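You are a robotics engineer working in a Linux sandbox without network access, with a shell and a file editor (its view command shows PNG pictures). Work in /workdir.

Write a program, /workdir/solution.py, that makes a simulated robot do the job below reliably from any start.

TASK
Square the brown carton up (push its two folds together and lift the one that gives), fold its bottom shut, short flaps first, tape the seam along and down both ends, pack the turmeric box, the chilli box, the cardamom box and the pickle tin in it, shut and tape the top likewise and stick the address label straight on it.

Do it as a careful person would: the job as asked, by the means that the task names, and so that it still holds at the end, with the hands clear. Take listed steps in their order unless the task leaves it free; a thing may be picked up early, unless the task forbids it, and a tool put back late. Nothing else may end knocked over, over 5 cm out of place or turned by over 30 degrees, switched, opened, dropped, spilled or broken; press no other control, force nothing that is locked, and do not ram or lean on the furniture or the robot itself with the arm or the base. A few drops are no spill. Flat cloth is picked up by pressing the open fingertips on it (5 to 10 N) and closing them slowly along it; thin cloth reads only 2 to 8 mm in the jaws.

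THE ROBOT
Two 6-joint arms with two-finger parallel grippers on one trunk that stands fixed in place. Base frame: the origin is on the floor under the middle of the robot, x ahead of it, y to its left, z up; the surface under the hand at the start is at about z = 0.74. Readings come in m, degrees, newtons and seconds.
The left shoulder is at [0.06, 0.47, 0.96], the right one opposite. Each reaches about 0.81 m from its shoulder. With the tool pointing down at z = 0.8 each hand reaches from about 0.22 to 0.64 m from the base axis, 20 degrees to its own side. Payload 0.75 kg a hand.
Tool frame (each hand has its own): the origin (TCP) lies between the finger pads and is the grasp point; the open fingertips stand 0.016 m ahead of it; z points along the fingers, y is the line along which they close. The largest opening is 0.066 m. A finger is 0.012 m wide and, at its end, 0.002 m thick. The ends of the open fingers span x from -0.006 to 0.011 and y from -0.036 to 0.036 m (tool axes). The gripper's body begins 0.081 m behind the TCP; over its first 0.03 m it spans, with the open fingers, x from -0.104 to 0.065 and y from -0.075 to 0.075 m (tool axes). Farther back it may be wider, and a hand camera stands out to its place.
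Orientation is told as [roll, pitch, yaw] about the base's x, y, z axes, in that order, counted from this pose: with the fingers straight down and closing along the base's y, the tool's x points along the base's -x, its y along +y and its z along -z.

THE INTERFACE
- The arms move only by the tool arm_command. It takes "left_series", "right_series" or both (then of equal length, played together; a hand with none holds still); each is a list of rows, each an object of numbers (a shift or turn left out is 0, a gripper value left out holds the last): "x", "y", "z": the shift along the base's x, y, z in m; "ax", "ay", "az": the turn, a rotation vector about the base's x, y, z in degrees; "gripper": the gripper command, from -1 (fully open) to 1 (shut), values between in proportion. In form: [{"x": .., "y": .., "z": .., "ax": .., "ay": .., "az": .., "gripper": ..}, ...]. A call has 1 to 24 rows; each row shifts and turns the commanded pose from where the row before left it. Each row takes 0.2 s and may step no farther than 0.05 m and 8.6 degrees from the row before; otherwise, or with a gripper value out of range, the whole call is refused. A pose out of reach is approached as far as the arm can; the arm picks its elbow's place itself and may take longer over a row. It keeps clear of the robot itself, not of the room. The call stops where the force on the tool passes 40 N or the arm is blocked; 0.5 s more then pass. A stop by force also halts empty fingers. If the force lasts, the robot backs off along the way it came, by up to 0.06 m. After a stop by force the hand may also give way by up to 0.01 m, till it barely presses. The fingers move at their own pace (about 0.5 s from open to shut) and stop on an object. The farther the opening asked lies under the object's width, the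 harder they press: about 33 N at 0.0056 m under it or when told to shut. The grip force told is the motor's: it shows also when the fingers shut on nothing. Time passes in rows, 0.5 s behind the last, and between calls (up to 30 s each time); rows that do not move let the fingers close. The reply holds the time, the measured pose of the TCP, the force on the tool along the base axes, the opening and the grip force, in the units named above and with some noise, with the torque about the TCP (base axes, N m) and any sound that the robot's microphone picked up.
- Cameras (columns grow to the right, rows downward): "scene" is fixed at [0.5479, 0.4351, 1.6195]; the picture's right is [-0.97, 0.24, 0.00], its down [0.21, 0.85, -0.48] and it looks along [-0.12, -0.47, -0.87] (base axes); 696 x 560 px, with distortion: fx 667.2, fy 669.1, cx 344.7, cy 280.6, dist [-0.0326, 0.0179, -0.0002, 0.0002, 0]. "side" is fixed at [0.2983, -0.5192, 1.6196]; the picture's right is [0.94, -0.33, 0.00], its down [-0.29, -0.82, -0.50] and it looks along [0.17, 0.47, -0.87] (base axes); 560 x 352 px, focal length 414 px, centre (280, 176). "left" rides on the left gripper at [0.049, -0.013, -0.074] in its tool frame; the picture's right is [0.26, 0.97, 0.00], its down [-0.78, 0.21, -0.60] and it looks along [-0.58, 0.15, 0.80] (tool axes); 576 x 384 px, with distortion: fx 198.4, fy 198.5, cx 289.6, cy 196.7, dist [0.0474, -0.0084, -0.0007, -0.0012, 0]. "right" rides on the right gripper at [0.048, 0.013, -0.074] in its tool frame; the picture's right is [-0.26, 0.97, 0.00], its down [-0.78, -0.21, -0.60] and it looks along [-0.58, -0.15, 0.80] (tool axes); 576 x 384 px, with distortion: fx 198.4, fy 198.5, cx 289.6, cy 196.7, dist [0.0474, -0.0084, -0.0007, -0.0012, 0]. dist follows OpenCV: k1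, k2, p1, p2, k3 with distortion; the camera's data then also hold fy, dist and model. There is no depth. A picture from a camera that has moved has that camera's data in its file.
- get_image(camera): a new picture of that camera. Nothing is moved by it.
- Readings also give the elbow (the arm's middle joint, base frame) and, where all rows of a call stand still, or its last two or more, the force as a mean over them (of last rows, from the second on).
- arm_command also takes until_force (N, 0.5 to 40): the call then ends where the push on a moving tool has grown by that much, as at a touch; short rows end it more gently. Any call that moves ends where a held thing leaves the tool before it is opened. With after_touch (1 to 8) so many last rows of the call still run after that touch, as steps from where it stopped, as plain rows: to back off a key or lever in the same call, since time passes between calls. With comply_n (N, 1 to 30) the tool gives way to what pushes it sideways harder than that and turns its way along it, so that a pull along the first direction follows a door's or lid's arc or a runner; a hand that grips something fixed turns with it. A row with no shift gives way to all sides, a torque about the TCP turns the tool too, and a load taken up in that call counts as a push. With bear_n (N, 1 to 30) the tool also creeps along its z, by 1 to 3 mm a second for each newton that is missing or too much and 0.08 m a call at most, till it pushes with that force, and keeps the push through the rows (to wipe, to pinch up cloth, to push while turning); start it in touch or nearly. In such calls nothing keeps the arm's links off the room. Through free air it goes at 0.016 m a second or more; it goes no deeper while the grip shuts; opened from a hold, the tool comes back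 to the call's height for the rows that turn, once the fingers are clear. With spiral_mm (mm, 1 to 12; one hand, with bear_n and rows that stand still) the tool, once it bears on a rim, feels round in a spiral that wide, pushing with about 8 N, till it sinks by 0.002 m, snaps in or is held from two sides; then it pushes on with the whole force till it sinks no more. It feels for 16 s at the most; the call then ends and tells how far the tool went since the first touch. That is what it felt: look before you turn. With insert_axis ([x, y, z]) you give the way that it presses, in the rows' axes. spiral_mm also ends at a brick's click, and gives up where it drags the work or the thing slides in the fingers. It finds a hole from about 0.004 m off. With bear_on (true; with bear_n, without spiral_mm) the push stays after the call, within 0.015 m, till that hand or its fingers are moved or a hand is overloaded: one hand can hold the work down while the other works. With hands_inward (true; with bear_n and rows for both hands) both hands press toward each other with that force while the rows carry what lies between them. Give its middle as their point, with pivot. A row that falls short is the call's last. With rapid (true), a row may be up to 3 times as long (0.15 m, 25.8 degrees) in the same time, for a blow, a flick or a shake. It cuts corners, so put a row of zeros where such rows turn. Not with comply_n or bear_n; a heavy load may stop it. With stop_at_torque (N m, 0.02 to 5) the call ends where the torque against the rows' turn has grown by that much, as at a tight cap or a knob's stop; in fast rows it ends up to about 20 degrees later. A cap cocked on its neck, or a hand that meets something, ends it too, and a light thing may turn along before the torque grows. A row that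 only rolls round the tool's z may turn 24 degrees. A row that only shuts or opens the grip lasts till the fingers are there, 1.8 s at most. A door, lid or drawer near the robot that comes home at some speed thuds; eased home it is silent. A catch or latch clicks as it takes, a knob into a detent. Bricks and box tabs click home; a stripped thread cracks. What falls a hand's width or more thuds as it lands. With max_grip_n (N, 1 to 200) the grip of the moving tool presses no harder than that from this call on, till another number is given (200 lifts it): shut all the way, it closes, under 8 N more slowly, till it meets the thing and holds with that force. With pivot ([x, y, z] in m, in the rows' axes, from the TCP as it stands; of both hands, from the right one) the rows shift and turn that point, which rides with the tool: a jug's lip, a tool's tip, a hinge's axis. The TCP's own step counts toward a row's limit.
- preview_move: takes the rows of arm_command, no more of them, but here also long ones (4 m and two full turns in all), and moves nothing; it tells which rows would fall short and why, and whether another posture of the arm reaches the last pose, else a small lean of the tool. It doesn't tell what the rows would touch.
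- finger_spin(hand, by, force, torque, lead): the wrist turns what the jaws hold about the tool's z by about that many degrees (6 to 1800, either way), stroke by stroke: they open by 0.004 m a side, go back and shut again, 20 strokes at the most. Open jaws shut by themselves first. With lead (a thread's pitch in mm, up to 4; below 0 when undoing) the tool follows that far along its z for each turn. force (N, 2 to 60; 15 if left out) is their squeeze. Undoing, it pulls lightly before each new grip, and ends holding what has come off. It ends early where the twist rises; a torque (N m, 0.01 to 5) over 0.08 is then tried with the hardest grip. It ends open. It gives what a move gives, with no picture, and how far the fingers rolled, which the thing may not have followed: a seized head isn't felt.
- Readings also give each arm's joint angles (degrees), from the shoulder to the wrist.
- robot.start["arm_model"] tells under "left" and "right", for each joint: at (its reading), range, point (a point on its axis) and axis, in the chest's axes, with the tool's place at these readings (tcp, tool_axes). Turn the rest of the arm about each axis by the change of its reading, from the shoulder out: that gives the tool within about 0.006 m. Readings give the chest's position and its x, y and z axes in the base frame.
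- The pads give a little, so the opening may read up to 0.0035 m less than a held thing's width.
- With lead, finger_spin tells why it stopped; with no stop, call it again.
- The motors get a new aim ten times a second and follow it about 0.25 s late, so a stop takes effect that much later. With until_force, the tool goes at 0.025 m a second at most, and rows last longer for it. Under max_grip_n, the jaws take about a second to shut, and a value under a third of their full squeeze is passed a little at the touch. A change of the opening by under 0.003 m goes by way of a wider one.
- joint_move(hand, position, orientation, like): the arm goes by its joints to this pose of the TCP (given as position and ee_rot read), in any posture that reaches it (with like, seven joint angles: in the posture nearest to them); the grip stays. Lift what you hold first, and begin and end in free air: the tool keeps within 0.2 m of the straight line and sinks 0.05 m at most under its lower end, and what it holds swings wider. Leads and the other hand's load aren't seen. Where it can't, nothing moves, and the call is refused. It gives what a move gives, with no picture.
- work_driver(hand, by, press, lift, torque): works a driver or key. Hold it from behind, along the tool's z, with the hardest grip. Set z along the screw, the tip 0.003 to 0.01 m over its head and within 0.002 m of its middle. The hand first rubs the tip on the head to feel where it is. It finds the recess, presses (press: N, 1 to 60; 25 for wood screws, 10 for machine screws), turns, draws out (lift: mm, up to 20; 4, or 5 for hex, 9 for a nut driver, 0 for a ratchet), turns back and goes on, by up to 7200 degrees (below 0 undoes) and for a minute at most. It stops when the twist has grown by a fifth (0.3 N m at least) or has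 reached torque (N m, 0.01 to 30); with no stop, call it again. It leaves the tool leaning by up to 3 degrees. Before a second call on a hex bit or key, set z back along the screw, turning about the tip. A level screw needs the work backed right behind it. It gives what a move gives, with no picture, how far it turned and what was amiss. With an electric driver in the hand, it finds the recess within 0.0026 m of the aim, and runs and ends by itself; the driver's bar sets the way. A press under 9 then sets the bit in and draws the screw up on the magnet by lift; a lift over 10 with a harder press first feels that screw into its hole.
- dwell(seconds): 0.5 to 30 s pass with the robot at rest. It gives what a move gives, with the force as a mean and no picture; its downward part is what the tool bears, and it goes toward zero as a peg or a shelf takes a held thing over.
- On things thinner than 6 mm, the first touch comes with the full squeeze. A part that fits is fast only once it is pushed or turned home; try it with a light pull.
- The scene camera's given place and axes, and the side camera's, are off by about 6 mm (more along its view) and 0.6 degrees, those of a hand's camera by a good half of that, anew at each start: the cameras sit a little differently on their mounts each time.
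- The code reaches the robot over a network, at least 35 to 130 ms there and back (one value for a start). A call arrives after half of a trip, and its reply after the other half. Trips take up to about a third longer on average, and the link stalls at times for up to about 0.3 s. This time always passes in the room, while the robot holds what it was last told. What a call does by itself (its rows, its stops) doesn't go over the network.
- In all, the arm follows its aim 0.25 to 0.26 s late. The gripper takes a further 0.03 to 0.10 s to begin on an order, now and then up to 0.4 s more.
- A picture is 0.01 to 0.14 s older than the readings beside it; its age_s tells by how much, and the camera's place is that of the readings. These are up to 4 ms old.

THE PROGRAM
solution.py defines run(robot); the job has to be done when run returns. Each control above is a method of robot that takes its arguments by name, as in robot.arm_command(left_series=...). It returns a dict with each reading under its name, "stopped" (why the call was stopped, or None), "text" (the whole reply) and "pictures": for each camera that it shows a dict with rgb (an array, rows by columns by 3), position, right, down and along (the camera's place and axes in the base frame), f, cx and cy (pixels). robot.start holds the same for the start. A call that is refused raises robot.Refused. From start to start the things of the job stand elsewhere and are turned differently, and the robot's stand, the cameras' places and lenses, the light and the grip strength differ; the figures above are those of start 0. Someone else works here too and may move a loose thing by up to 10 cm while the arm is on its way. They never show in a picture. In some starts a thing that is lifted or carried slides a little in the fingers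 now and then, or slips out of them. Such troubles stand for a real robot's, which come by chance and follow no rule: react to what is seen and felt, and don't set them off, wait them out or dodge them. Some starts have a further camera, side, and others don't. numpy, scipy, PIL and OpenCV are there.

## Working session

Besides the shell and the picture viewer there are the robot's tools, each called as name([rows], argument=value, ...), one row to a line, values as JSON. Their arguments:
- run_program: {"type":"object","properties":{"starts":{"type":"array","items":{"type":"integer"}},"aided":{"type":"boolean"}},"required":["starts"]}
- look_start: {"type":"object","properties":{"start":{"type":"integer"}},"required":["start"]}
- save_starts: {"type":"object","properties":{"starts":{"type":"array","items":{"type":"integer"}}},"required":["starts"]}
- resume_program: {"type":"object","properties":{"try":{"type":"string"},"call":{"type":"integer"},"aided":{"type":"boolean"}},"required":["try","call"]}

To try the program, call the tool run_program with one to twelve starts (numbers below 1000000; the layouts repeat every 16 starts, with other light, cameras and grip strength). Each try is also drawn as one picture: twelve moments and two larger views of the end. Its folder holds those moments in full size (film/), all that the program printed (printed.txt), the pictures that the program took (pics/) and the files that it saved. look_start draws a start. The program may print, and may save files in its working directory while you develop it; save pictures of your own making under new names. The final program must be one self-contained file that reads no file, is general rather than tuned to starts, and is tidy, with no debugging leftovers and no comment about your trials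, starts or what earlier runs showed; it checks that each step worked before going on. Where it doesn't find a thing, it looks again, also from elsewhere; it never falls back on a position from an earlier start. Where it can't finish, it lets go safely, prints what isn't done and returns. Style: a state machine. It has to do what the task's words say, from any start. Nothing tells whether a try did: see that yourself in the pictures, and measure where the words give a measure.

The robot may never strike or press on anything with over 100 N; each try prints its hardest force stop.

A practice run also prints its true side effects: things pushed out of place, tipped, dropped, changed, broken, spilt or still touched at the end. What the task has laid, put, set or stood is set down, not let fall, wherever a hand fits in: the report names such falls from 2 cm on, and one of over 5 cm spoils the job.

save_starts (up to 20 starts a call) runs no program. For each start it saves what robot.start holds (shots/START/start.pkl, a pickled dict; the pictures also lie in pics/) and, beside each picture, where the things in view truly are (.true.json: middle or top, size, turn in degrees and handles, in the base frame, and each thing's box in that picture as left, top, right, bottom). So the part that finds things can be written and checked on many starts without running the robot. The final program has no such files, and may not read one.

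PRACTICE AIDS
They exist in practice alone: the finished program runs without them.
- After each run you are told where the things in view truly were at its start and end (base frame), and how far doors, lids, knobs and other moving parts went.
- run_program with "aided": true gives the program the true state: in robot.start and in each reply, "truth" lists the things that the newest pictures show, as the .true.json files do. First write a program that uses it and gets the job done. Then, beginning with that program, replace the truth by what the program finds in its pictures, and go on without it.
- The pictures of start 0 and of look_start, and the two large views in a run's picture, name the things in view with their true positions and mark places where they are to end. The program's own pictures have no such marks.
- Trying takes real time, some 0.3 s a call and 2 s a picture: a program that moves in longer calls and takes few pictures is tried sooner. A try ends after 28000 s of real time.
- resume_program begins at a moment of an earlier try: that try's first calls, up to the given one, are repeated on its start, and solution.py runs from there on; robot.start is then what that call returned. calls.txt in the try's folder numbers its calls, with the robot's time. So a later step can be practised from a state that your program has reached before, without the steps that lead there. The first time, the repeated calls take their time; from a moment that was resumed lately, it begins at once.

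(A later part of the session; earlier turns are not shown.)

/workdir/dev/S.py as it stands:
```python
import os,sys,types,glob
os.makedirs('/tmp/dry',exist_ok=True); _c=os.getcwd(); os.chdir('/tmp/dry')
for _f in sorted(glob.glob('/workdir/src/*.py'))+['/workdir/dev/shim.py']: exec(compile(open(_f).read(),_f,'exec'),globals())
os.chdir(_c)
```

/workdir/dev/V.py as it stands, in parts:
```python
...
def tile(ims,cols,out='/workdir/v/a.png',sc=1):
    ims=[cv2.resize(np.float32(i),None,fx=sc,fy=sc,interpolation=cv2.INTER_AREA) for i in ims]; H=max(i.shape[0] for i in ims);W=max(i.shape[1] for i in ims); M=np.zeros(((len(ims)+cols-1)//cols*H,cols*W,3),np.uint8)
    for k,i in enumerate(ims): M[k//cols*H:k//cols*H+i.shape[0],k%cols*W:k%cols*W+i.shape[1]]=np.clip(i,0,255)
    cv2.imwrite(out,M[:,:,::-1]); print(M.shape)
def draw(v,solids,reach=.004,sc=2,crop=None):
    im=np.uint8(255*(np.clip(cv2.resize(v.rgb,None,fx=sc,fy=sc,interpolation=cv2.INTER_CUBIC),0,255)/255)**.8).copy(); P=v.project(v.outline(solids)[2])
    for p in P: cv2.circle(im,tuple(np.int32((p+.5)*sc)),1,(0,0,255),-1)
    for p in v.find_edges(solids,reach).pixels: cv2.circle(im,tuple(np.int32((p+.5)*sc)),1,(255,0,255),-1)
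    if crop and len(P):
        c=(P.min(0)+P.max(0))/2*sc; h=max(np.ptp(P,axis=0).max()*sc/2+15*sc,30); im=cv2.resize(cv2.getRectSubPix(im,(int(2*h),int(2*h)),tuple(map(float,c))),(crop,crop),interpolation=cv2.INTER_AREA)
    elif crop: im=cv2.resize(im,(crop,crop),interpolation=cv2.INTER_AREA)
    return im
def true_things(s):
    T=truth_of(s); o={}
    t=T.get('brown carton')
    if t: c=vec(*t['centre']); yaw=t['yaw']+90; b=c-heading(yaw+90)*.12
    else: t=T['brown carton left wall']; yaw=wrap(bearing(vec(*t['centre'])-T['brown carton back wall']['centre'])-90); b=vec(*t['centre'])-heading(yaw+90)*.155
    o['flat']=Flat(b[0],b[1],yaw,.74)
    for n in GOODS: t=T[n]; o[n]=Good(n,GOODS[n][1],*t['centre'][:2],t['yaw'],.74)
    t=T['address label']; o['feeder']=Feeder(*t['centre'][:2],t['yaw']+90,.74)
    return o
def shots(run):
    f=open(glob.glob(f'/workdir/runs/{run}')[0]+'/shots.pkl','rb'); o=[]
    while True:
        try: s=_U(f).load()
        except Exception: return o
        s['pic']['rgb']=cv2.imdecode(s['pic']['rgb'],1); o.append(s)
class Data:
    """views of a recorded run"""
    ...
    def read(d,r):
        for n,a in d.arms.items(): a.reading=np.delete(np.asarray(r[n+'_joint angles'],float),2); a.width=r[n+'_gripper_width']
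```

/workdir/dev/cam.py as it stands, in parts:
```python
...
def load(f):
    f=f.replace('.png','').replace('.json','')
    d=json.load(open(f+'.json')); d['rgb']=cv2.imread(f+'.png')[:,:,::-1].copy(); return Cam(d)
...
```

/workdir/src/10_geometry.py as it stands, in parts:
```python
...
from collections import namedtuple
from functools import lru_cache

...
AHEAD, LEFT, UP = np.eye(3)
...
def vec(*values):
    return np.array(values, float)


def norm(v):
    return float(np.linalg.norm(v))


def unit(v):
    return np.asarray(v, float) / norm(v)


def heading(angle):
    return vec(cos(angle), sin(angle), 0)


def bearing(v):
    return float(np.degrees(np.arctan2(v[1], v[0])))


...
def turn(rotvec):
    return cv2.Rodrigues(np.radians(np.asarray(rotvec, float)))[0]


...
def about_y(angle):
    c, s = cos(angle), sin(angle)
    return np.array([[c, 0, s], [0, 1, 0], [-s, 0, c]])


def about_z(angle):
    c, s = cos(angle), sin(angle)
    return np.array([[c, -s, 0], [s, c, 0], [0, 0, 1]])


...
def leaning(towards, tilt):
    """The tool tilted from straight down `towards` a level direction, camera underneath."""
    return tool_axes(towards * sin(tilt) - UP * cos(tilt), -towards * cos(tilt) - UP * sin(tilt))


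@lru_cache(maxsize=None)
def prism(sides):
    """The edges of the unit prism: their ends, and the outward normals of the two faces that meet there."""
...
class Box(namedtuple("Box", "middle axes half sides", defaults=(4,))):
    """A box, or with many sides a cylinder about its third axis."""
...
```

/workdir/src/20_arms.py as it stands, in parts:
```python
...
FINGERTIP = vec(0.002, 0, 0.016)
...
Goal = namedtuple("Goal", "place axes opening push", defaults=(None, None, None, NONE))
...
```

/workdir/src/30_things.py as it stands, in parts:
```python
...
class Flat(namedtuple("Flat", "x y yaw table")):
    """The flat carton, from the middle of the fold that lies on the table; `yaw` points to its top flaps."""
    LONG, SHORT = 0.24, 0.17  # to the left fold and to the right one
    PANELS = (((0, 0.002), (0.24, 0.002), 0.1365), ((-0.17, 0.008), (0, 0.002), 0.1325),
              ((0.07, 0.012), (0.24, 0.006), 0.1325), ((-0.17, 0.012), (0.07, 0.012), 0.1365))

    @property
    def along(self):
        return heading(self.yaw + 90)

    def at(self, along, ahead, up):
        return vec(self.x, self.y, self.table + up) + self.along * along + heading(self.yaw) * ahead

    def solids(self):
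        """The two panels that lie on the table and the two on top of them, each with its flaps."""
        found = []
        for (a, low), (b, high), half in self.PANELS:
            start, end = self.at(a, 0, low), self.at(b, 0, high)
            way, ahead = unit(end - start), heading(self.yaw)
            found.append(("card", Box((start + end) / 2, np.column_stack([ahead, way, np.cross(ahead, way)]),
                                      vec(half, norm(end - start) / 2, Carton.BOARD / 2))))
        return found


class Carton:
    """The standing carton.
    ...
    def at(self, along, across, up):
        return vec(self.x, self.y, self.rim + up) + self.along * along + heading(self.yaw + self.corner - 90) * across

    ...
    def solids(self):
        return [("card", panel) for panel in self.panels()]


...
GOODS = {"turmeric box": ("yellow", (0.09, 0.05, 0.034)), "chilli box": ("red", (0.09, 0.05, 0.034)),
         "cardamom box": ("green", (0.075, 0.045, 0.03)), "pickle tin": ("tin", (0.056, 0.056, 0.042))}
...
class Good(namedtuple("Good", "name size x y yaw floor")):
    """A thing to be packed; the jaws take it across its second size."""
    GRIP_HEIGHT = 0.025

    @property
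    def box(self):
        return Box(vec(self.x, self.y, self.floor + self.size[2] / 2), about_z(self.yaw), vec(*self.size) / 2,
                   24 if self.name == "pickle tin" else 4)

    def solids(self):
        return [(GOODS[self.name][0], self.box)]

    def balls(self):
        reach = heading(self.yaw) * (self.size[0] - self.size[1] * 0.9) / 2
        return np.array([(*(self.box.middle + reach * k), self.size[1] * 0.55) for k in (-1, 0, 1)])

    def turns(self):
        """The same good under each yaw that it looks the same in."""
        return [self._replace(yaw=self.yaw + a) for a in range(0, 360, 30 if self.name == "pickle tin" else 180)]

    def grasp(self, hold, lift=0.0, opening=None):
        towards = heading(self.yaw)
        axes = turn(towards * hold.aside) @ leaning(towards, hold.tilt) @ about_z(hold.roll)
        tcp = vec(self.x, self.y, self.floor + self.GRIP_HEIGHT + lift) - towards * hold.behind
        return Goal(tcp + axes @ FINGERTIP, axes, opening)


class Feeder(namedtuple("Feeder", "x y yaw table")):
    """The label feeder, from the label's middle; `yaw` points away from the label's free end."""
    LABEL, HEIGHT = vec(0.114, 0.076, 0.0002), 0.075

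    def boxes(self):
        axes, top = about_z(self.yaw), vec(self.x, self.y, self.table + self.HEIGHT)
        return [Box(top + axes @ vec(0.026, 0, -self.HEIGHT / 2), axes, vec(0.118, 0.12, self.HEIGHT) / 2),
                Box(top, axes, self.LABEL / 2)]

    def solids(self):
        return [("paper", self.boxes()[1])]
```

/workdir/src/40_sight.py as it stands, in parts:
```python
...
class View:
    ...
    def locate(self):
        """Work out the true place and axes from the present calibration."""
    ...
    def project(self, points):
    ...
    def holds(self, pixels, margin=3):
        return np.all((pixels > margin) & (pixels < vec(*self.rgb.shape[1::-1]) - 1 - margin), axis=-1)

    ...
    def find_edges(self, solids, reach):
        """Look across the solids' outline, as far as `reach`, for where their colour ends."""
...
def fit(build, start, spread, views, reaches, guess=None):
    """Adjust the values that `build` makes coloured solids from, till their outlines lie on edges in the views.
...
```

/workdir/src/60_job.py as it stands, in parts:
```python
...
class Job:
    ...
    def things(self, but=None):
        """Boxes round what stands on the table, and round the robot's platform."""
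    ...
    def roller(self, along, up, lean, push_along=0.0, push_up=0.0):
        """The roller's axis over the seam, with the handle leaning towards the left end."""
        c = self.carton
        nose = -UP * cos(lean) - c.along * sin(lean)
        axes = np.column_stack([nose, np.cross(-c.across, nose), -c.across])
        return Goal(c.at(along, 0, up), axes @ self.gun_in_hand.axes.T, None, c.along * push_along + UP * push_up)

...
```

```bash
cd /workdir && python3 - <<'E'
p='src/30_things.py'; s=open(p).read()
s=s.replace('''    PANELS = (((0, 0.002), (0.24, 0.002), 0.1365), ((-0.17, 0.008), (0, 0.002), 0.1325),
              ((0.07, 0.012), (0.24, 0.006), 0.1325), ((-0.17, 0.012), (0.07, 0.012), 0.1365))
''','''    # Each wall: where along the carton and how high its two folds lie, and half its own height.
    WALLS = (((0, 0.002), (0.24, 0.002), 0.0515), ((-0.17, 0.008), (0, 0.002), 0.0475),
             ((0.07, 0.012), (0.24, 0.006), 0.0475), ((-0.17, 0.012), (0.07, 0.012), 0.0515))
''').replace('''        """The two panels that lie on the table and the two on top of them, each with its flaps."""
        found = []
        for (a, low), (b, high), half in self.PANELS:
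            start, end = self.at(a, 0, low), self.at(b, 0, high)
            way, ahead = unit(end - start), heading(self.yaw)
            found.append(("card", Box((start + end) / 2, np.column_stack([ahead, way, np.cross(ahead, way)]),
                                      vec(half, norm(end - start) / 2, Carton.BOARD / 2))))
        return found
''','''        """Each wall, and the strip that its two flaps make."""
        found = []
        for (a, low), (b, high), half in self.WALLS:
            start, end = self.at(a, 0, low), self.at(b, 0, high)
            way, ahead = unit(end - start), heading(self.yaw)
            wall = Box((start + end) / 2, np.column_stack([ahead, way, np.cross(ahead, way)]),
                       vec(half, norm(end - start) / 2, Carton.BOARD / 2))
            found += [("card", wall), ("card", wall._replace(half=wall.half + vec(Carton.FLAP, -Carton.BOARD, 0)))]
        return found
''').replace('''        return [(GOODS[self.name][0], self.box)]''','''        box = self.box
        return [(GOODS[self.name][0], box._replace(half=box.half - self.ROUNDING))]''').replace("    GRIP_HEIGHT = 0.025\n","    GRIP_HEIGHT, ROUNDING = 0.025, 0.00045\n").replace("vec(0.114, 0.076, 0.0002), 0.075","vec(0.115, 0.077, 0.0002), 0.0755")
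open(p,'w').write(s)
E
cat > dev/k1.py <<'E'
exec(open('/workdir/dev/V.py').read())
def bundle(views,things,reaches,sq=(1.3,1.3,1.3,2.7,2.7,2.7),sz=1e-5):
    cams=list({v.camera:0 for v in views}); arms=[c.arm for c in cams if c.arm]
    def build(p):
        parts=iter(np.split(p,np.cumsum([6]*(len(arms)+len(cams))+[3]*len(things))))
        for a in arms: a.offset=next(parts)
        for c in cams: c.seat=next(parts)
        for v in views: v.locate()
        for n,(x,y,yaw) in zip(things,parts): things[n]=things[n]._replace(x=x,y=y,yaw=yaw,**{things[n]._fields[-1]:p[-1]})
        return sum((t.solids() for t in things.values()),[])
    now=np.concatenate([a.offset for a in arms]+[c.seat for c in cams]+[(t.x,t.y,t.yaw) for t in things.values()]+[[things['flat'].table]])
    start=now.copy(); start[:6*(len(arms)+len(cams))]=0; start[-1]=.74
    f=fit(build,start,np.concatenate([sq]*len(arms)+[c.spread for c in cams]+[(.03,.03,10)]*len(things)+[[sz]]),views,reaches,now); build(f.values); return f
if __name__=='__main__':
  O=[]
  for s in range(12):
    d=Data('050_start%d'%s); T=true_things(s); t0=time.time()
    th={'flat':T['flat']._replace(x=T['flat'].x+.01,y=T['flat'].y-.01)}
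    f=bundle(d.views,th,(.06,.04,.02,.01)); 
    th.update({n:t for n,t in T.items() if n not in ('flat','pickle tin')})
    f=bundle(d.views,th,(.012,.006,.004,.004,.003),sz=.005)
    print(s,'%.2f z %.1f'%(f.support,(f.values[-1]-.74)*1e3),' '.join('%s %.1f %.1f %.1f |'%(n[:3],(t.x-T[n].x)*1e3,(t.y-T[n].y)*1e3,t.yaw-T[n].yaw) for n,t in th.items() if n[:3] in 'fla chi fee'),*[a.offset[:3].round(1) for a in d.arms.values()])
    O+=[np.r_[a.offset,d.cams[n].seat*[1e3,1e3,1e3,1,1,1]] for n,a in d.arms.items()]
  print(np.mean(O,0).round(2),np.std(O,0).round(2),f.doubt[:6],f.doubt[-16:]*1e3)
E
python3 dev/k1.py
```

```text
0 0.86 z -0.3 fla 8.5 -0.2 -0.4 | chi 12.0 -0.2 -0.4 | fee 11.2 -1.9 -0.4 | [ 1.2  0.2 -0.4] [-1.4 -0.1  0.3]
1 0.86 z -1.0 fla 3.2 4.2 0.3 | chi 0.1 3.1 0.6 | fee 0.1 5.6 1.0 | [-0.4  0.1  0.2] [ 1.8 -0.   0.1]
2 0.84 z -0.5 fla 2.6 1.8 -0.0 | chi 3.0 1.4 0.3 | fee 2.4 1.6 -0.0 | [0.5 0.  0.3] [-1.  -0.1 -0.1]
3 0.86 z 0.5 fla 3.7 -2.2 -0.1 | chi 7.9 -1.3 -0.8 | fee 6.7 -3.5 -0.9 | [ 1.3  0.2 -0.5] [-1.3 -0.1 -0.2]
4 0.87 z -1.6 fla 1.5 1.5 0.4 | chi 0.1 2.0 0.3 | fee 0.6 1.7 -0.2 | [ 1.1 -0.1  0.3] [0.8 0.1 0.2]
5 0.86 z -0.3 fla 1.7 -1.8 -0.3 | chi 4.9 -1.5 -0.5 | fee 4.0 -3.2 -0.5 | [ 0.5 -0.1  0.1] [-1.   0.  -0.1]
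6 0.85 z -0.3 fla 0.3 6.2 1.1 | chi -5.0 5.3 0.6 | fee -4.6 6.0 0.9 | [-0.2  0.1  0.1] [ 0.9 -0.   0.1]
7 0.82 z -1.2 fla 5.0 -0.4 -0.2 | chi 4.6 -0.4 0.8 | fee 5.3 0.0 0.1 | [ 0.   0.4 -0.8] [1.7 0.2 0.1]
8 0.86 z 1.7 fla -2.6 -2.8 -0.8 | chi 1.9 -1.6 0.2 | fee 0.2 -3.3 -0.7 | [ 1.  -0.1 -0.5] [ 0.6  0.  -0.1]
9 0.86 z 0.8 fla 7.8 4.5 0.6 | chi 2.3 3.3 0.5 | fee 3.1 5.7 1.1 | [ 0.3 -0.2  0.3] [ 0.4 -0.1 -0.1]
10 0.88 z 1.4 fla 1.1 -0.6 0.2 | chi -1.1 -1.3 0.1 | fee -0.6 -0.3 0.4 | [-1.5 -0.3 -0.3] [ 0.5  0.2 -0.4]
11 0.88 z 0.6 fla -3.6 3.4 0.2 | chi -4.9 3.4 0.4 | fee -5.3 3.6 0.2 | [ 0.9 -0.1  0.2] [ 0.9 -0.2 -0. ]
[ 0.32  0.   -0.05 -0.81 -0.58  0.09  0.12 -0.68  0.24 -0.05  0.07  0.04] [0.96 0.17 0.3  2.37 1.4  2.22 1.97 1.61 3.05 0.19 0.17 0.11] [0.0396 0.0715 0.059  0.0169 0.0301 0.3578] [  0.4326   0.388   61.583    0.3688   0.4312 334.9212   0.3543   0.4225 322.7397   0.446    0.492  673.3662   0.4447   0.4692 313.6105   0.4046]
```

```bash
cd /workdir && cat >> dev/V.py <<'E'
def crop(v,p,r,n=160):
    c=v.project(np.array([p]))[0]; h=r*v.focal[0]/max((p-v.place)@v.axes[:,2],.02)
    if not v.holds(c,0) or (p-v.place)@v.axes[:,2]<.02: return None
    return cv2.resize(cv2.getRectSubPix(np.uint8(v.rgb),(int(2*h)+1,)*2,tuple(map(float,c))),(n,n),interpolation=cv2.INTER_CUBIC)
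E
cat > dev/t.py <<'E'
__name__='x'; exec(open('/workdir/dev/k1.py').read())
ims=[];G=[];CAL={}
for s in range(12):
    d=Data('050_start%d'%s); T=true_things(s); th={'flat':T['flat']}; bundle(d.views,th,(.06,.04,.02,.01)); th.update({n:t for n,t in T.items() if n not in ('flat','pickle tin')}); bundle(d.views,th,(.012,.006,.004,.003))
    CAL[s]=({n:a.offset for n,a in d.arms.items()},{n:c.seat for n,c in d.cams.items()})
    c=[crop(v,T['pickle tin'].box.middle,.06,110) for v in d.views[:2]+d.views[2:20:2]]; c=[i for i in c if i is not None]; ims+=(c+[np.zeros((110,110,3))]*7)[:7]
    if s in(0,3,6): G+=[i for i in [crop(v,vec(*d.T['red tape gun']['centre']),.19,480) for v in d.views[:2]+d.views[3:4]] if i is not None]
pickle.dump(CAL,open('dev/cal.pkl','wb'))
tile(ims,14); tile(G,3,'v/b.png')
E
python3 dev/t.py
```

```text
(660, 1540, 3)
(1440, 1440, 3)
```

View /workdir/v/a.png

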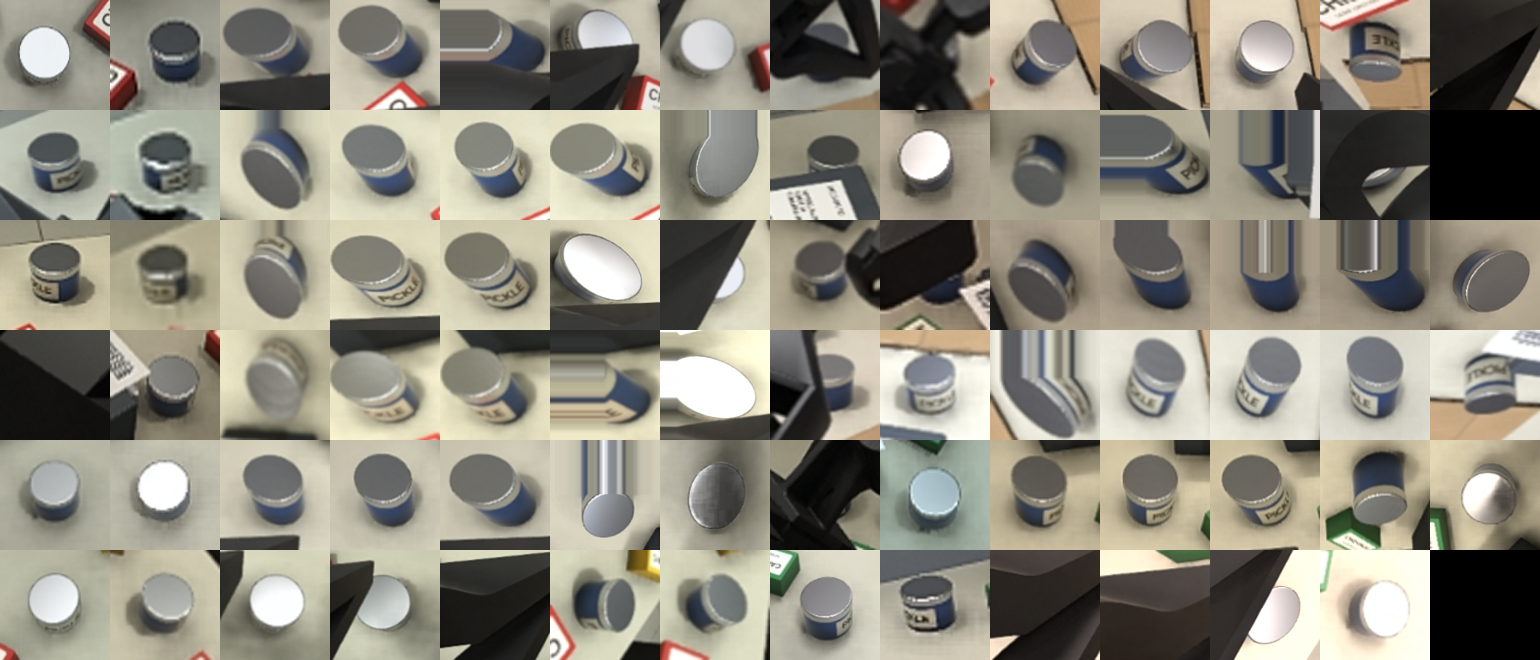

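View /workdir/v/b.png

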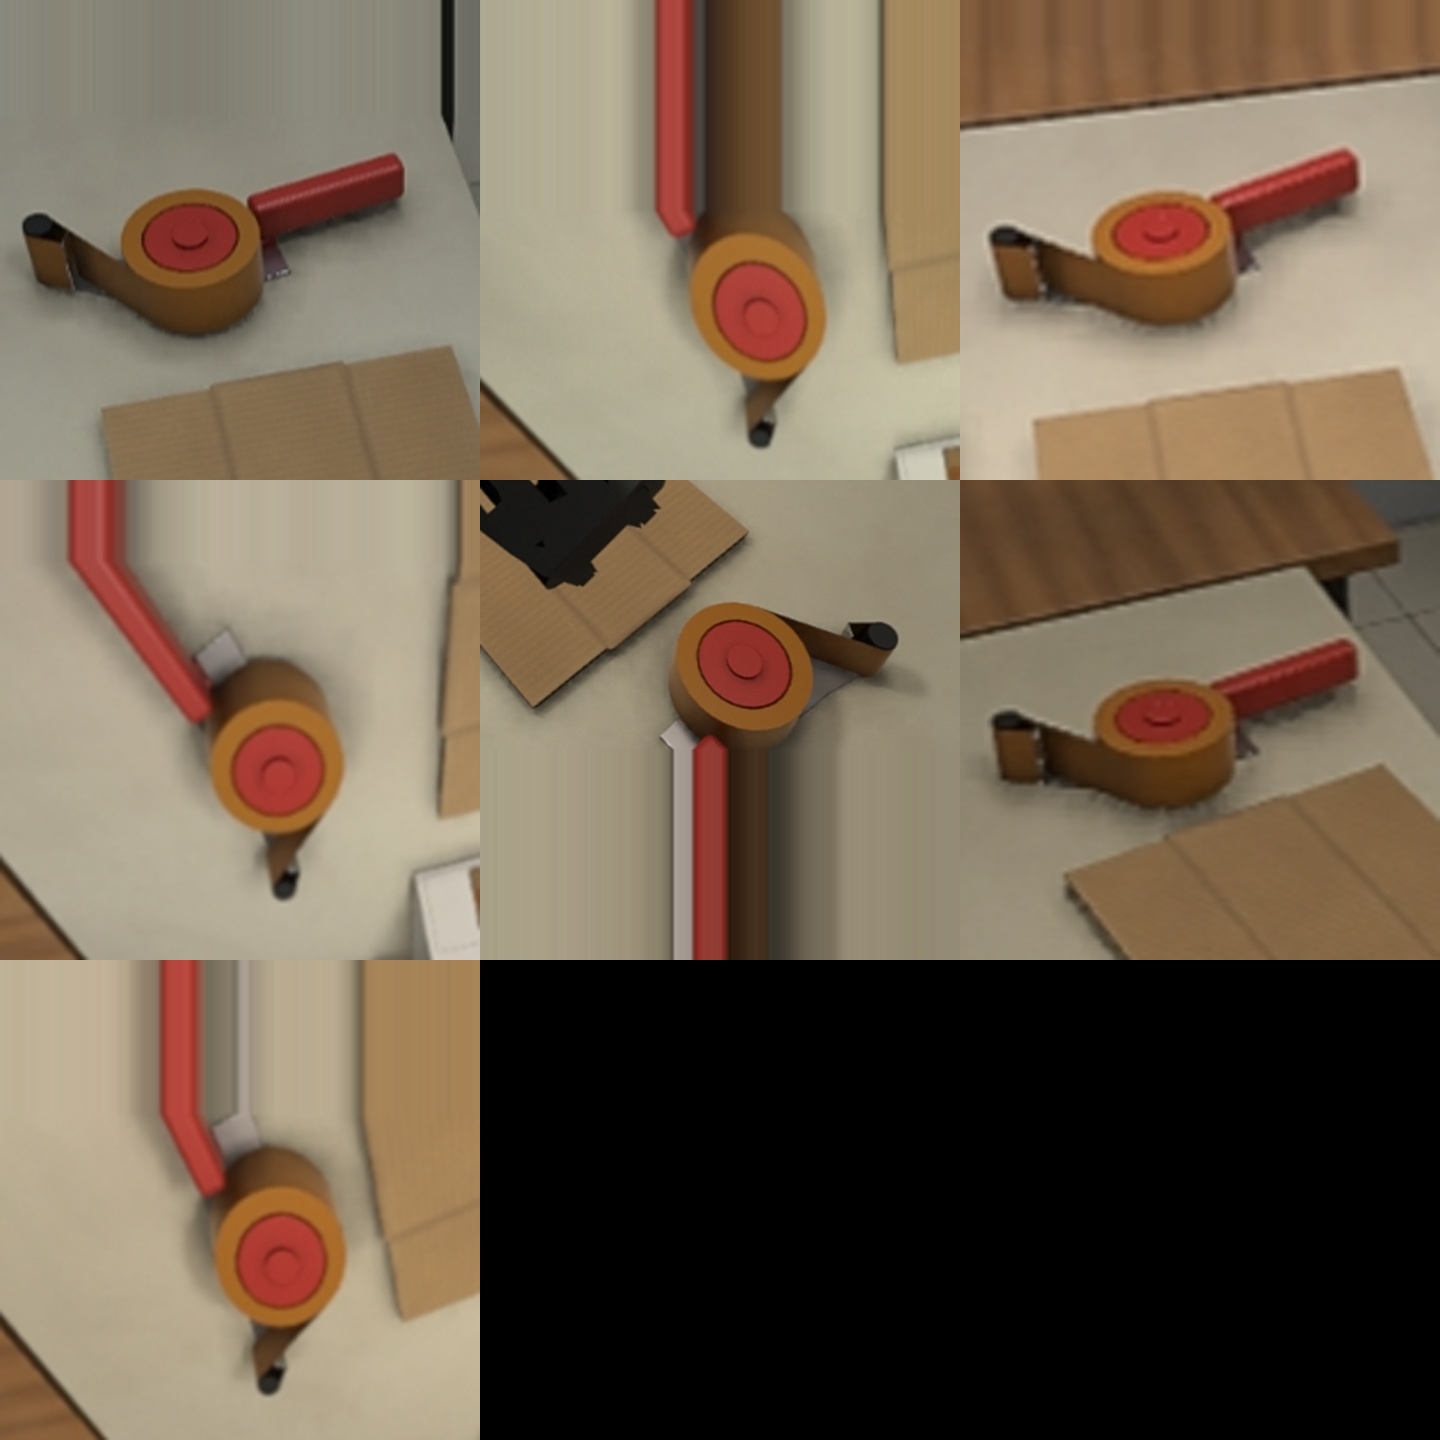

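```bash
cd /workdir && cat > dev/t.py <<'E'
exec(open('/workdir/dev/V.py').read())
for r in ('047_start0','048_start0'): print([(i,s['call'],s['camera'][:2]) for i,s in enumerate(shots(r))])
S=shots('048_start0'); tile([s['pic']['rgb'] for s in S if 428<=s['call']<=445],3,sc=.8)
E
ls runs | tail -16 | head -5; python3 dev/t.py | tr -d "' "
```

```text
045_start0
046_start0
047_start0
048_start0
050_start0
[(0,105,si),(1,106,sc),(2,107,le),(3,108,ri),(4,136,sc),(5,137,si),(6,139,si),(7,140,sc),(8,141,le),(9,142,ri),(10,143,sc),(11,144,le),(12,145,ri),(13,154,si),(14,156,si),(15,158,si),(16,161,sc),(17,162,si),(18,164,sc),(19,165,si),(20,166,sc),(21,167,le),(22,168,ri),(23,169,sc),(24,170,le),(25,171,ri),(26,190,sc),(27,191,si),(28,192,sc),(29,193,le),(30,194,ri),(31,195,sc),(32,196,le),(33,197,ri),(34,214,si),(35,217,sc),(36,218,si),(37,219,sc),(38,220,le),(39,221,ri),(40,239,sc),(41,240,si),(42,241,sc),(43,242,le),(44,243,ri),(45,244,sc),(46,245,le),(47,246,ri)]
[(0,164,sc),(1,165,si),(2,166,sc),(3,167,le),(4,168,ri),(5,169,sc),(6,170,le),(7,171,ri),(8,188,sc),(9,189,si),(10,190,sc),(11,191,le),(12,192,ri),(13,193,sc),(14,194,le),(15,195,ri),(16,209,si),(17,212,sc),(18,213,si),(19,214,sc),(20,215,le),(21,216,ri),(22,233,sc),(23,234,si),(24,235,sc),(25,236,le),(26,237,ri),(27,238,sc),(28,239,le),(29,240,ri),(30,253,si),(31,256,sc),(32,257,si),(33,258,sc),(34,259,le),(35,260,ri),(36,277,sc),(37,278,si),(38,279,sc),(39,280,le),(40,281,ri),(41,298,si),(42,301,sc),(43,302,si),(44,303,sc),(45,304,le),(46,305,ri),(47,321,sc),(48,322,si),(49,323,sc),(50,324,le),(51,325,ri),(52,326,sc),(53,327,le),(54,328,ri),(55,342,si),(56,346,sc),(57,347,si),(58,349,si),(59,350,sc),(60,351,le),(61,352,ri),(62,362,si),(63,363,sc),(64,364,le),(65,365,ri),(66,373,si),(67,376,si),(68,377,sc),(69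,378,le),(70,379,ri),(71,380,sc),(72,381,le),(73,382,ri),(74,389,si),(75,390,sc),(76,391,le),(77,392,ri),(78,399,sc),(79,401,si),(80,402,sc),(81,403,le),(82,404,ri),(83,411,sc),(84,415,sc),(85,423,sc),(86,427,sc),(87,434,ri),(88,440,si),(89,441,sc),(90,442,le),(91,443,ri),(92,470,sc),(93,471,si),(94,473,si),(95,474,sc),(96,475,le),(97,476,ri),(98,483,sc),(99,489,sc),(100,491,sc),(101,499,sc),(102,510,sc),(103,511,si)]
(896,1671,3)
```

View /workdir/v/a.png

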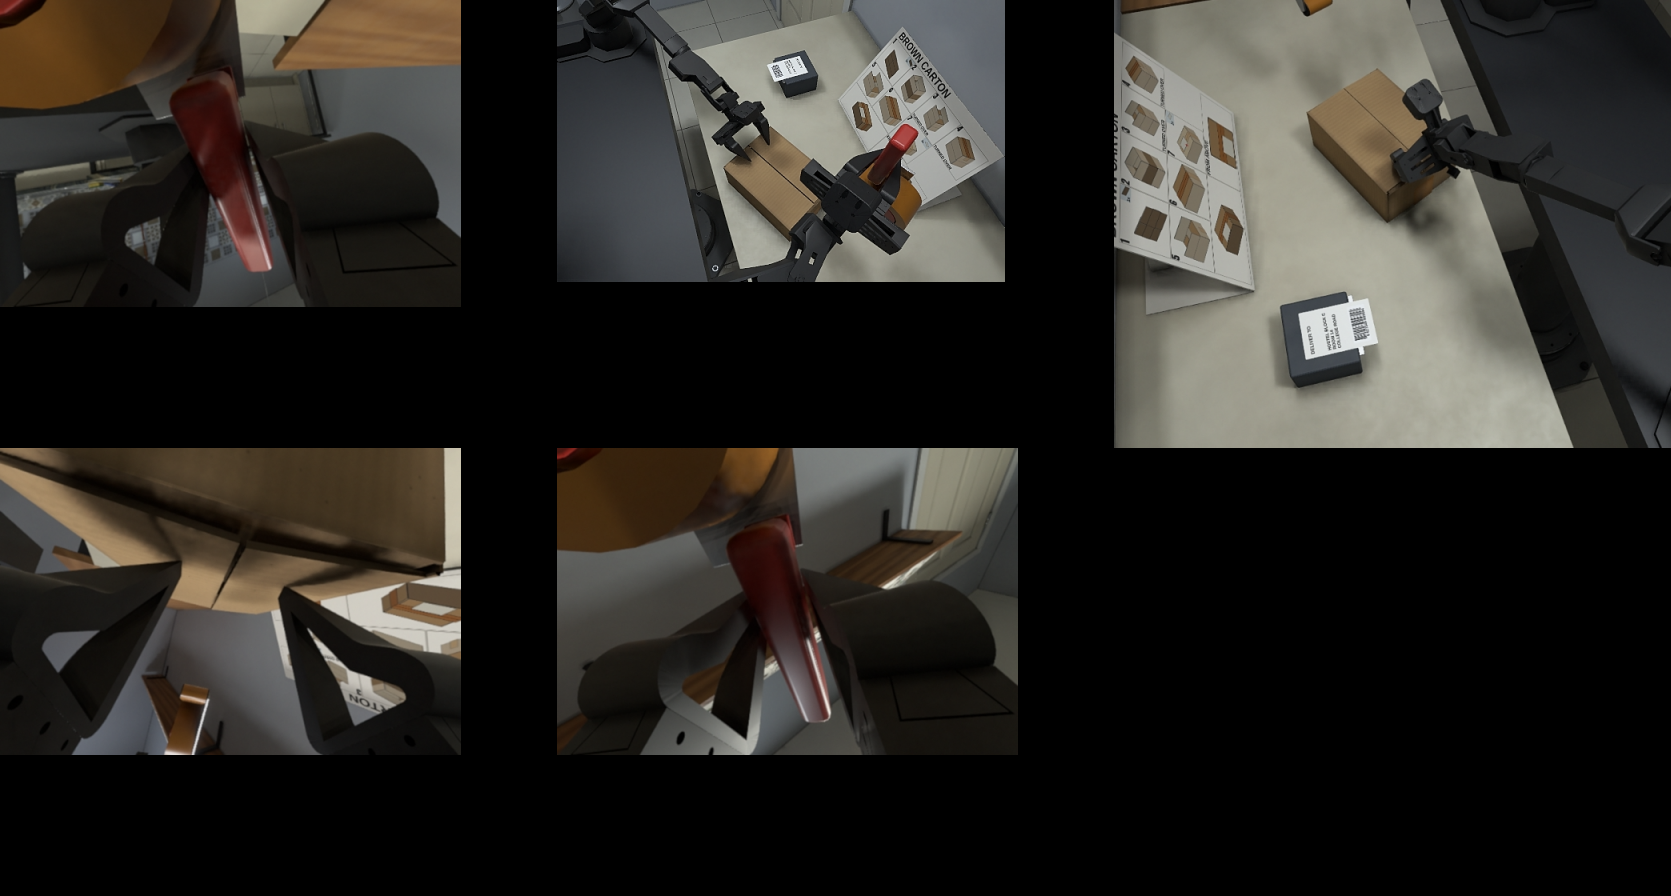

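```bash
cd /workdir && cat > src/30_things.py <<'E'
# ---------------------------------------------------------------- things

@dataclass
class Thing:
    """Something on the table. Its `solids` are coloured shapes to know it by, the most telling one first."""
    x: float
    y: float
    yaw: float
    table: float

    YAWS = (-30, 0, 30)  # to try in a search
    AREA = (0.24, 0.74), (-0.25, 0.55)  # to search in
    SPREAD = (0.02, 0.02, 15)  # of its values, from one look to the next

    @property
    def values(self):
        return vec(self.x, self.y, self.yaw)

    def with_values(self, values):
        return replace(self, x=values[0], y=values[1], yaw=values[2])

    @property
    def foot(self):
        return vec(self.x, self.y, self.table)

    def patch(self):
        """The colour and the rough shape to search for."""
        return self.solids()[0]

    def boxes(self):
        """What the arms have to keep clear of."""
        return [box for _, box in self.solids()]


class Flat(Thing):
    """The flat carton, from the middle of the fold that lies on the table; `yaw` points to its top flaps."""
    AREA = (0.24, 0.76), (-0.72, 0.3)
    # Each wall: where along the carton and how high its two folds lie, and half its own height.
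    WALLS = (((0, 0.002), (0.24, 0.002), 0.0515), ((-0.17, 0.008), (0, 0.002), 0.0475),
             ((0.07, 0.012), (0.24, 0.006), 0.0475), ((-0.17, 0.012), (0.07, 0.012), 0.0515))

    @property
    def along(self):
        return heading(self.yaw + 90)

    def at(self, along, ahead, up):
        return self.foot + UP * up + self.along * along + heading(self.yaw) * ahead

    def patch(self):
        return "card", Box(self.at(0.035, 0, 0.007), about_z(self.yaw), vec(0.1365, 0.205, 0.007))

    def boxes(self):
        return [self.patch()[1]]

    def solids(self):
        """Each wall, and the strip that its two flaps make."""
        found = []
        for (a, low), (b, high), half in self.WALLS:
            start, end = self.at(a, 0, low), self.at(b, 0, high)
            way, ahead = unit(end - start), heading(self.yaw)
            wall = Box((start + end) / 2, np.column_stack([ahead, way, np.cross(ahead, way)]),
                       vec(half, norm(end - start) / 2, Carton.BOARD / 2))
            found += [("card", wall), ("card", wall._replace(half=wall.half + vec(Carton.FLAP, -Carton.BOARD, 0)))]
        return found


@dataclass
class Carton(Thing):
    """The standing carton.

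    `along` runs down the seam to the end on the robot's left, `across` to the
    far side; `rim` is the height of the upper short flaps' folds.
    """
    upright: bool = False  # on its shut bottom, not on its open top flaps
    corner: float = 90.0  # the angle in the near left corner
    flaps: np.ndarray = field(default_factory=lambda: np.zeros(4))  # how far left, right, near and far are folded in

    LENGTH, WIDTH, DEPTH, FLAP, BOARD = 0.244, 0.174, 0.094, 0.085, 0.0035
    STEP = 0.004  # the long flaps fold this much beyond the short ones
    YAWS, AREA, SPREAD = range(-60, 90, 25), Flat.AREA, Thing.SPREAD + (6, 8, 8, 8, 8)

    @property
    def values(self):
        return vec(self.x, self.y, self.yaw, self.corner, *self.flaps)

    def with_values(self, values):
        return replace(super().with_values(values), corner=values[3], flaps=np.array(values[4:]))

    @property
    def rim(self):
        return self.table + self.DEPTH + self.STEP + (self.BOARD / 2 if self.upright else self.FLAP)

    @property
    def along(self):
        return heading(self.yaw + 90)

    @property
    def across(self):
        return heading(self.yaw)

    def at(self, along, across, up):
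        return vec(self.x, self.y, self.rim + up) + self.along * along + heading(self.yaw + self.corner - 90) * across

    def patch(self):
        half = (self.rim - self.table) / 2
        return "card", Box(self.foot + UP * half, about_z(self.yaw), vec(self.WIDTH / 2, self.LENGTH / 2, half))

    def solids(self):
        """The four walls, down to the table, and the four upper flaps."""
        walls, flaps = [], []
        ends = heading(self.yaw + self.corner)
        for middle, outwards, width, angle in zip(
                (self.at(self.LENGTH / 2, 0, 0), self.at(-self.LENGTH / 2, 0, 0),
                 self.at(0, -self.WIDTH / 2, self.STEP), self.at(0, self.WIDTH / 2, self.STEP)),
                (ends, -ends, -self.across, self.across), (self.WIDTH, self.WIDTH, self.LENGTH, self.LENGTH),
                self.flaps):
            axes, height = about_z(bearing(outwards)), middle[2] - self.table
            walls.append(Box(middle - UP * height / 2, axes, vec(self.BOARD, width, height) / 2))
            axes = axes @ about_y(-angle)
            flaps.append(Box(middle + axes[:, 2] * self.FLAP / 2, axes,
                             vec(self.BOARD, width - 3 * self.BOARD, self.FLAP) / 2))
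        return [("card", panel) for panel in walls + flaps]


class Gun(Thing):
    """The tape gun, from its handle. Its axes run to the nose, to the roll's side, and along the roller."""
    YAWS, AREA = range(-40, 61, 20), ((0.3, 0.85), (-0.85, -0.25))
    ROLLER, GRIP, WEIGHT = vec(0.236, -0.0325, 0), vec(0.048, 0, -0.007), 4.0
    PARTS = (("red", (0.132, 0.0275, 0.025), (0.0365, 0.0365, 0.001), 24),
             ("red", (0.004, 0, 0), (0.07, 0.011, 0.016), 4),
             ("tape", (0.132, 0.0275, 0), (0.0525, 0.0525, 0.024), 24),
             ("tape", (0.236, -0.0325, 0), (0.012, 0.012, 0.024), 12))
    BALLS = np.array([(-0.05, 0, 0, 0.025), (0, 0, 0, 0.025), (0.132, 0.0275, 0, 0.056), (0.225, -0.025, 0, 0.028)])

    @property
    def frame(self):
        return Frame(self.foot + UP * 0.029, about_z(self.yaw))

    def solids(self, frame=None):
        frame = frame or self.frame
        return [(kind, Box(frame.at(middle), frame.axes, vec(*half), sides)) for kind, middle, half, sides in self.PARTS]

    def boxes(self):
        frame = self.frame
        return [self.solids()[1][1], Box(frame.at((0.16, 0.018, 0)), frame.axes, vec(0.09, 0.063, 0.029))]


GOODS = {"turmeric box": ("yellow", (0.09, 0.05, 0.034)), "chilli box": ("red", (0.09, 0.05, 0.034)),
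         "cardamom box": ("green", (0.075, 0.045, 0.03)), "pickle tin": ("tin", (0.056, 0.056, 0.042))}

# How a good is gripped: tilted along it, tilted across it, rolled about the fingers, and how far behind its middle.
Hold = namedtuple("Hold", "tilt aside roll behind", defaults=(0, 0, 0.0))


@dataclass
class Good(Thing):
    """A thing to be packed; the jaws take it across its second size."""
    name: str

    YAWS, GRIP_HEIGHT, ROUNDING = (0, 45, 90, 135), 0.025, 0.00045

    @property
    def size(self):
        return vec(*GOODS[self.name][1])

    @property
    def round(self):
        return self.size[0] == self.size[1]

    def solids(self):
        return [(GOODS[self.name][0], Box(self.foot + UP * self.size[2] / 2, about_z(0 if self.round else self.yaw),
                                          self.size / 2 - self.ROUNDING, 24 if self.round else 4))]

    def balls(self):
        middle = self.foot + UP * self.size[2] / 2
        reach = heading(self.yaw) * (self.size[0] - self.size[1] * 0.9) / 2
        return np.array([(*(middle + reach * k), self.size[1] * 0.55) for k in (-1, 0, 1)])

    def turns(self):
        """The same good under each yaw that it looks the same in."""
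        return [replace(self, yaw=self.yaw + a) for a in range(0, 360, 30 if self.round else 180)]

    def grasp(self, hold, lift=0.0, opening=None):
        towards = heading(self.yaw)
        axes = turn(towards * hold.aside) @ leaning(towards, hold.tilt) @ about_z(hold.roll)
        tcp = self.foot + UP * (self.GRIP_HEIGHT + lift) - towards * hold.behind
        return Goal(tcp + axes @ FINGERTIP, axes, opening)


class Feeder(Thing):
    """The label feeder, from the label's middle; `yaw` points away from the label's free end."""
    LABEL, HEIGHT = vec(0.115, 0.077, 0.0002), 0.0755
    AREA = (0.4, 0.82), (-0.25, 0.55)

    def solids(self):
        return [("paper", Box(self.foot + UP * self.HEIGHT, about_z(self.yaw), self.LABEL / 2))]

    def boxes(self):
        axes = about_z(self.yaw)
        return super().boxes() + [Box(self.foot + axes @ vec(0.026, 0, self.HEIGHT / 2), axes,
                                      vec(0.118, 0.12, self.HEIGHT) / 2)]


E
python3 - <<'E'
p='src/10_geometry.py'; s=open(p).read()
s=s.replace("from functools import","from dataclasses import dataclass, field, replace\nfrom functools import")
s=s.replace('''@lru_cache(maxsize=None)
def prism''','''class Frame(namedtuple("Frame", "place axes")):
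    def at(self, point):
        return self.place + self.axes @ point


@lru_cache(maxsize=None)
def prism''')
open(p,'w').write(s)
p='dev/V.py'; s=open(p).read()
s=s.replace("Good(n,GOODS[n][1],*t['centre'][:2],t['yaw'],.74)","Good(*t['centre'][:2],t['yaw'],.74,n)")
s+='''def calibrated(run):
    d=Data(run); O,C=pickle.load(open('/workdir/dev/cal.pkl','rb'))[d.start]
    for n in O: d.arms[n].offset=O[n]
    for n in C: d.cams[n].seat=C[n]
    for v in d.views+d.first: v.locate()
    return d
'''
open(p,'w').write(s)
E
cat > dev/k3.py <<'E'
exec(open('/workdir/dev/V.py').read())
X=dict(hu=.004,hl=.07,hw=.011,hh=.016,rv=.0275,rr=.0525,rh=.024,cr=.0365,cz=.025,nu=.236,nv=-.0325)
def parts(p):
    hu,hl,hw,hh,rv,rr,rh,cr,cz,nu,nv=p
    Gun.PARTS=(("red",(.132,rv,cz),(cr,cr,.001),24),("red",(hu,0,0),(hl,hw,hh),4),("tape",(.132,rv,0),(rr,rr,rh),24),("tape",(nu,nv,0),(.012,.012,rh),12))
R=[];ims=[];print(list(X))
for s in range(12):
    d=calibrated('050_start%d'%s); t=d.T['red tape gun']; g=Gun(*t['handles'][0][:2],t['yaw'],.74); parts(X.values())
    f=fit(lambda p:g.with_values(p).solids(),g.values,g.SPREAD,d.views,(.015,.008)); g=g.with_values(f.values)
    def build(p): parts(p[3:]); return g.with_values(p).solids()
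    f=fit(build,np.r_[g.values,list(X.values())],np.r_[g.SPREAD,[.004]*len(X)],d.views,(.008,.005,.004)); R.append((f.values[3:],f.doubt[3:])); print(s,'%.2f'%f.support,f.count,(f.values[3:]*1e3).round(1))
    if s<4: ims+=[draw(v,build(f.values),sc=4,crop=400) for v in d.views if len(v.find_edges(build(f.values),.004).solid)>25][:3]
R=np.array(R); print(((R[:,0]/R[:,1]**2).sum(0)/(1/R[:,1]**2).sum(0)*1e3).round(1)); tile(ims,4)
E
python3 dev/k3.py
```

```text
['hu', 'hl', 'hw', 'hh', 'rv', 'rr', 'rh', 'cr', 'cz', 'nu', 'nv']
0 0.79 997 [  7.8  64.3  10.1  14.1  26.9  52.7  25.4  37.2  25.1 235.  -31.7]
1 0.77 609 [  7.5  63.9   8.5  15.   25.6  53.2  24.   37.5  23.3 235.3 -32.8]
2 0.72 513 [  6.8  64.9   9.3  14.4  26.1  53.3  24.5  37.4  24.3 235.8 -33.2]
3 0.78 898 [  7.9  64.2  10.1  14.6  26.5  52.3  25.2  37.2  25.9 234.6 -32. ]
4 0.74 449 [  7.   64.4   9.3  15.1  25.2  53.   25.1  37.4  24.1 235.1 -29.9]
5 0.82 515 [  7.1  64.6   9.4  15.2  26.2  53.3  23.7  37.5  24.6 235.8 -32.6]
6 0.74 1040 [  7.9  64.3  10.   14.4  26.4  53.2  24.5  37.3  25.3 233.9 -32.6]
7 0.79 612 [  7.7  64.3   9.3  15.3  26.6  51.7  25.5  37.4  25.1 236.8 -33.1]
8 0.76 450 [  7.5  64.5   9.2  15.4  25.3  52.7  25.1  37.4  24.9 236.4 -31.6]
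9 0.67 446 [  7.3  65.6   9.9  13.8  25.4  53.4  24.1  37.4  23.9 235.1 -30.7]
10 0.74 626 [  8.2  64.9   9.2  14.7  26.2  52.7  24.6  37.5  24.1 235.9 -32. ]
11 0.72 813 [  7.2  64.8  11.9  14.2  26.7  52.2  25.4  37.1  25.6 235.1 -35.4]
[  7.6  64.5   9.7  14.6  26.3  52.9  24.8  37.3  25.1 235.1 -32.5]
(1200, 1600, 3)
```

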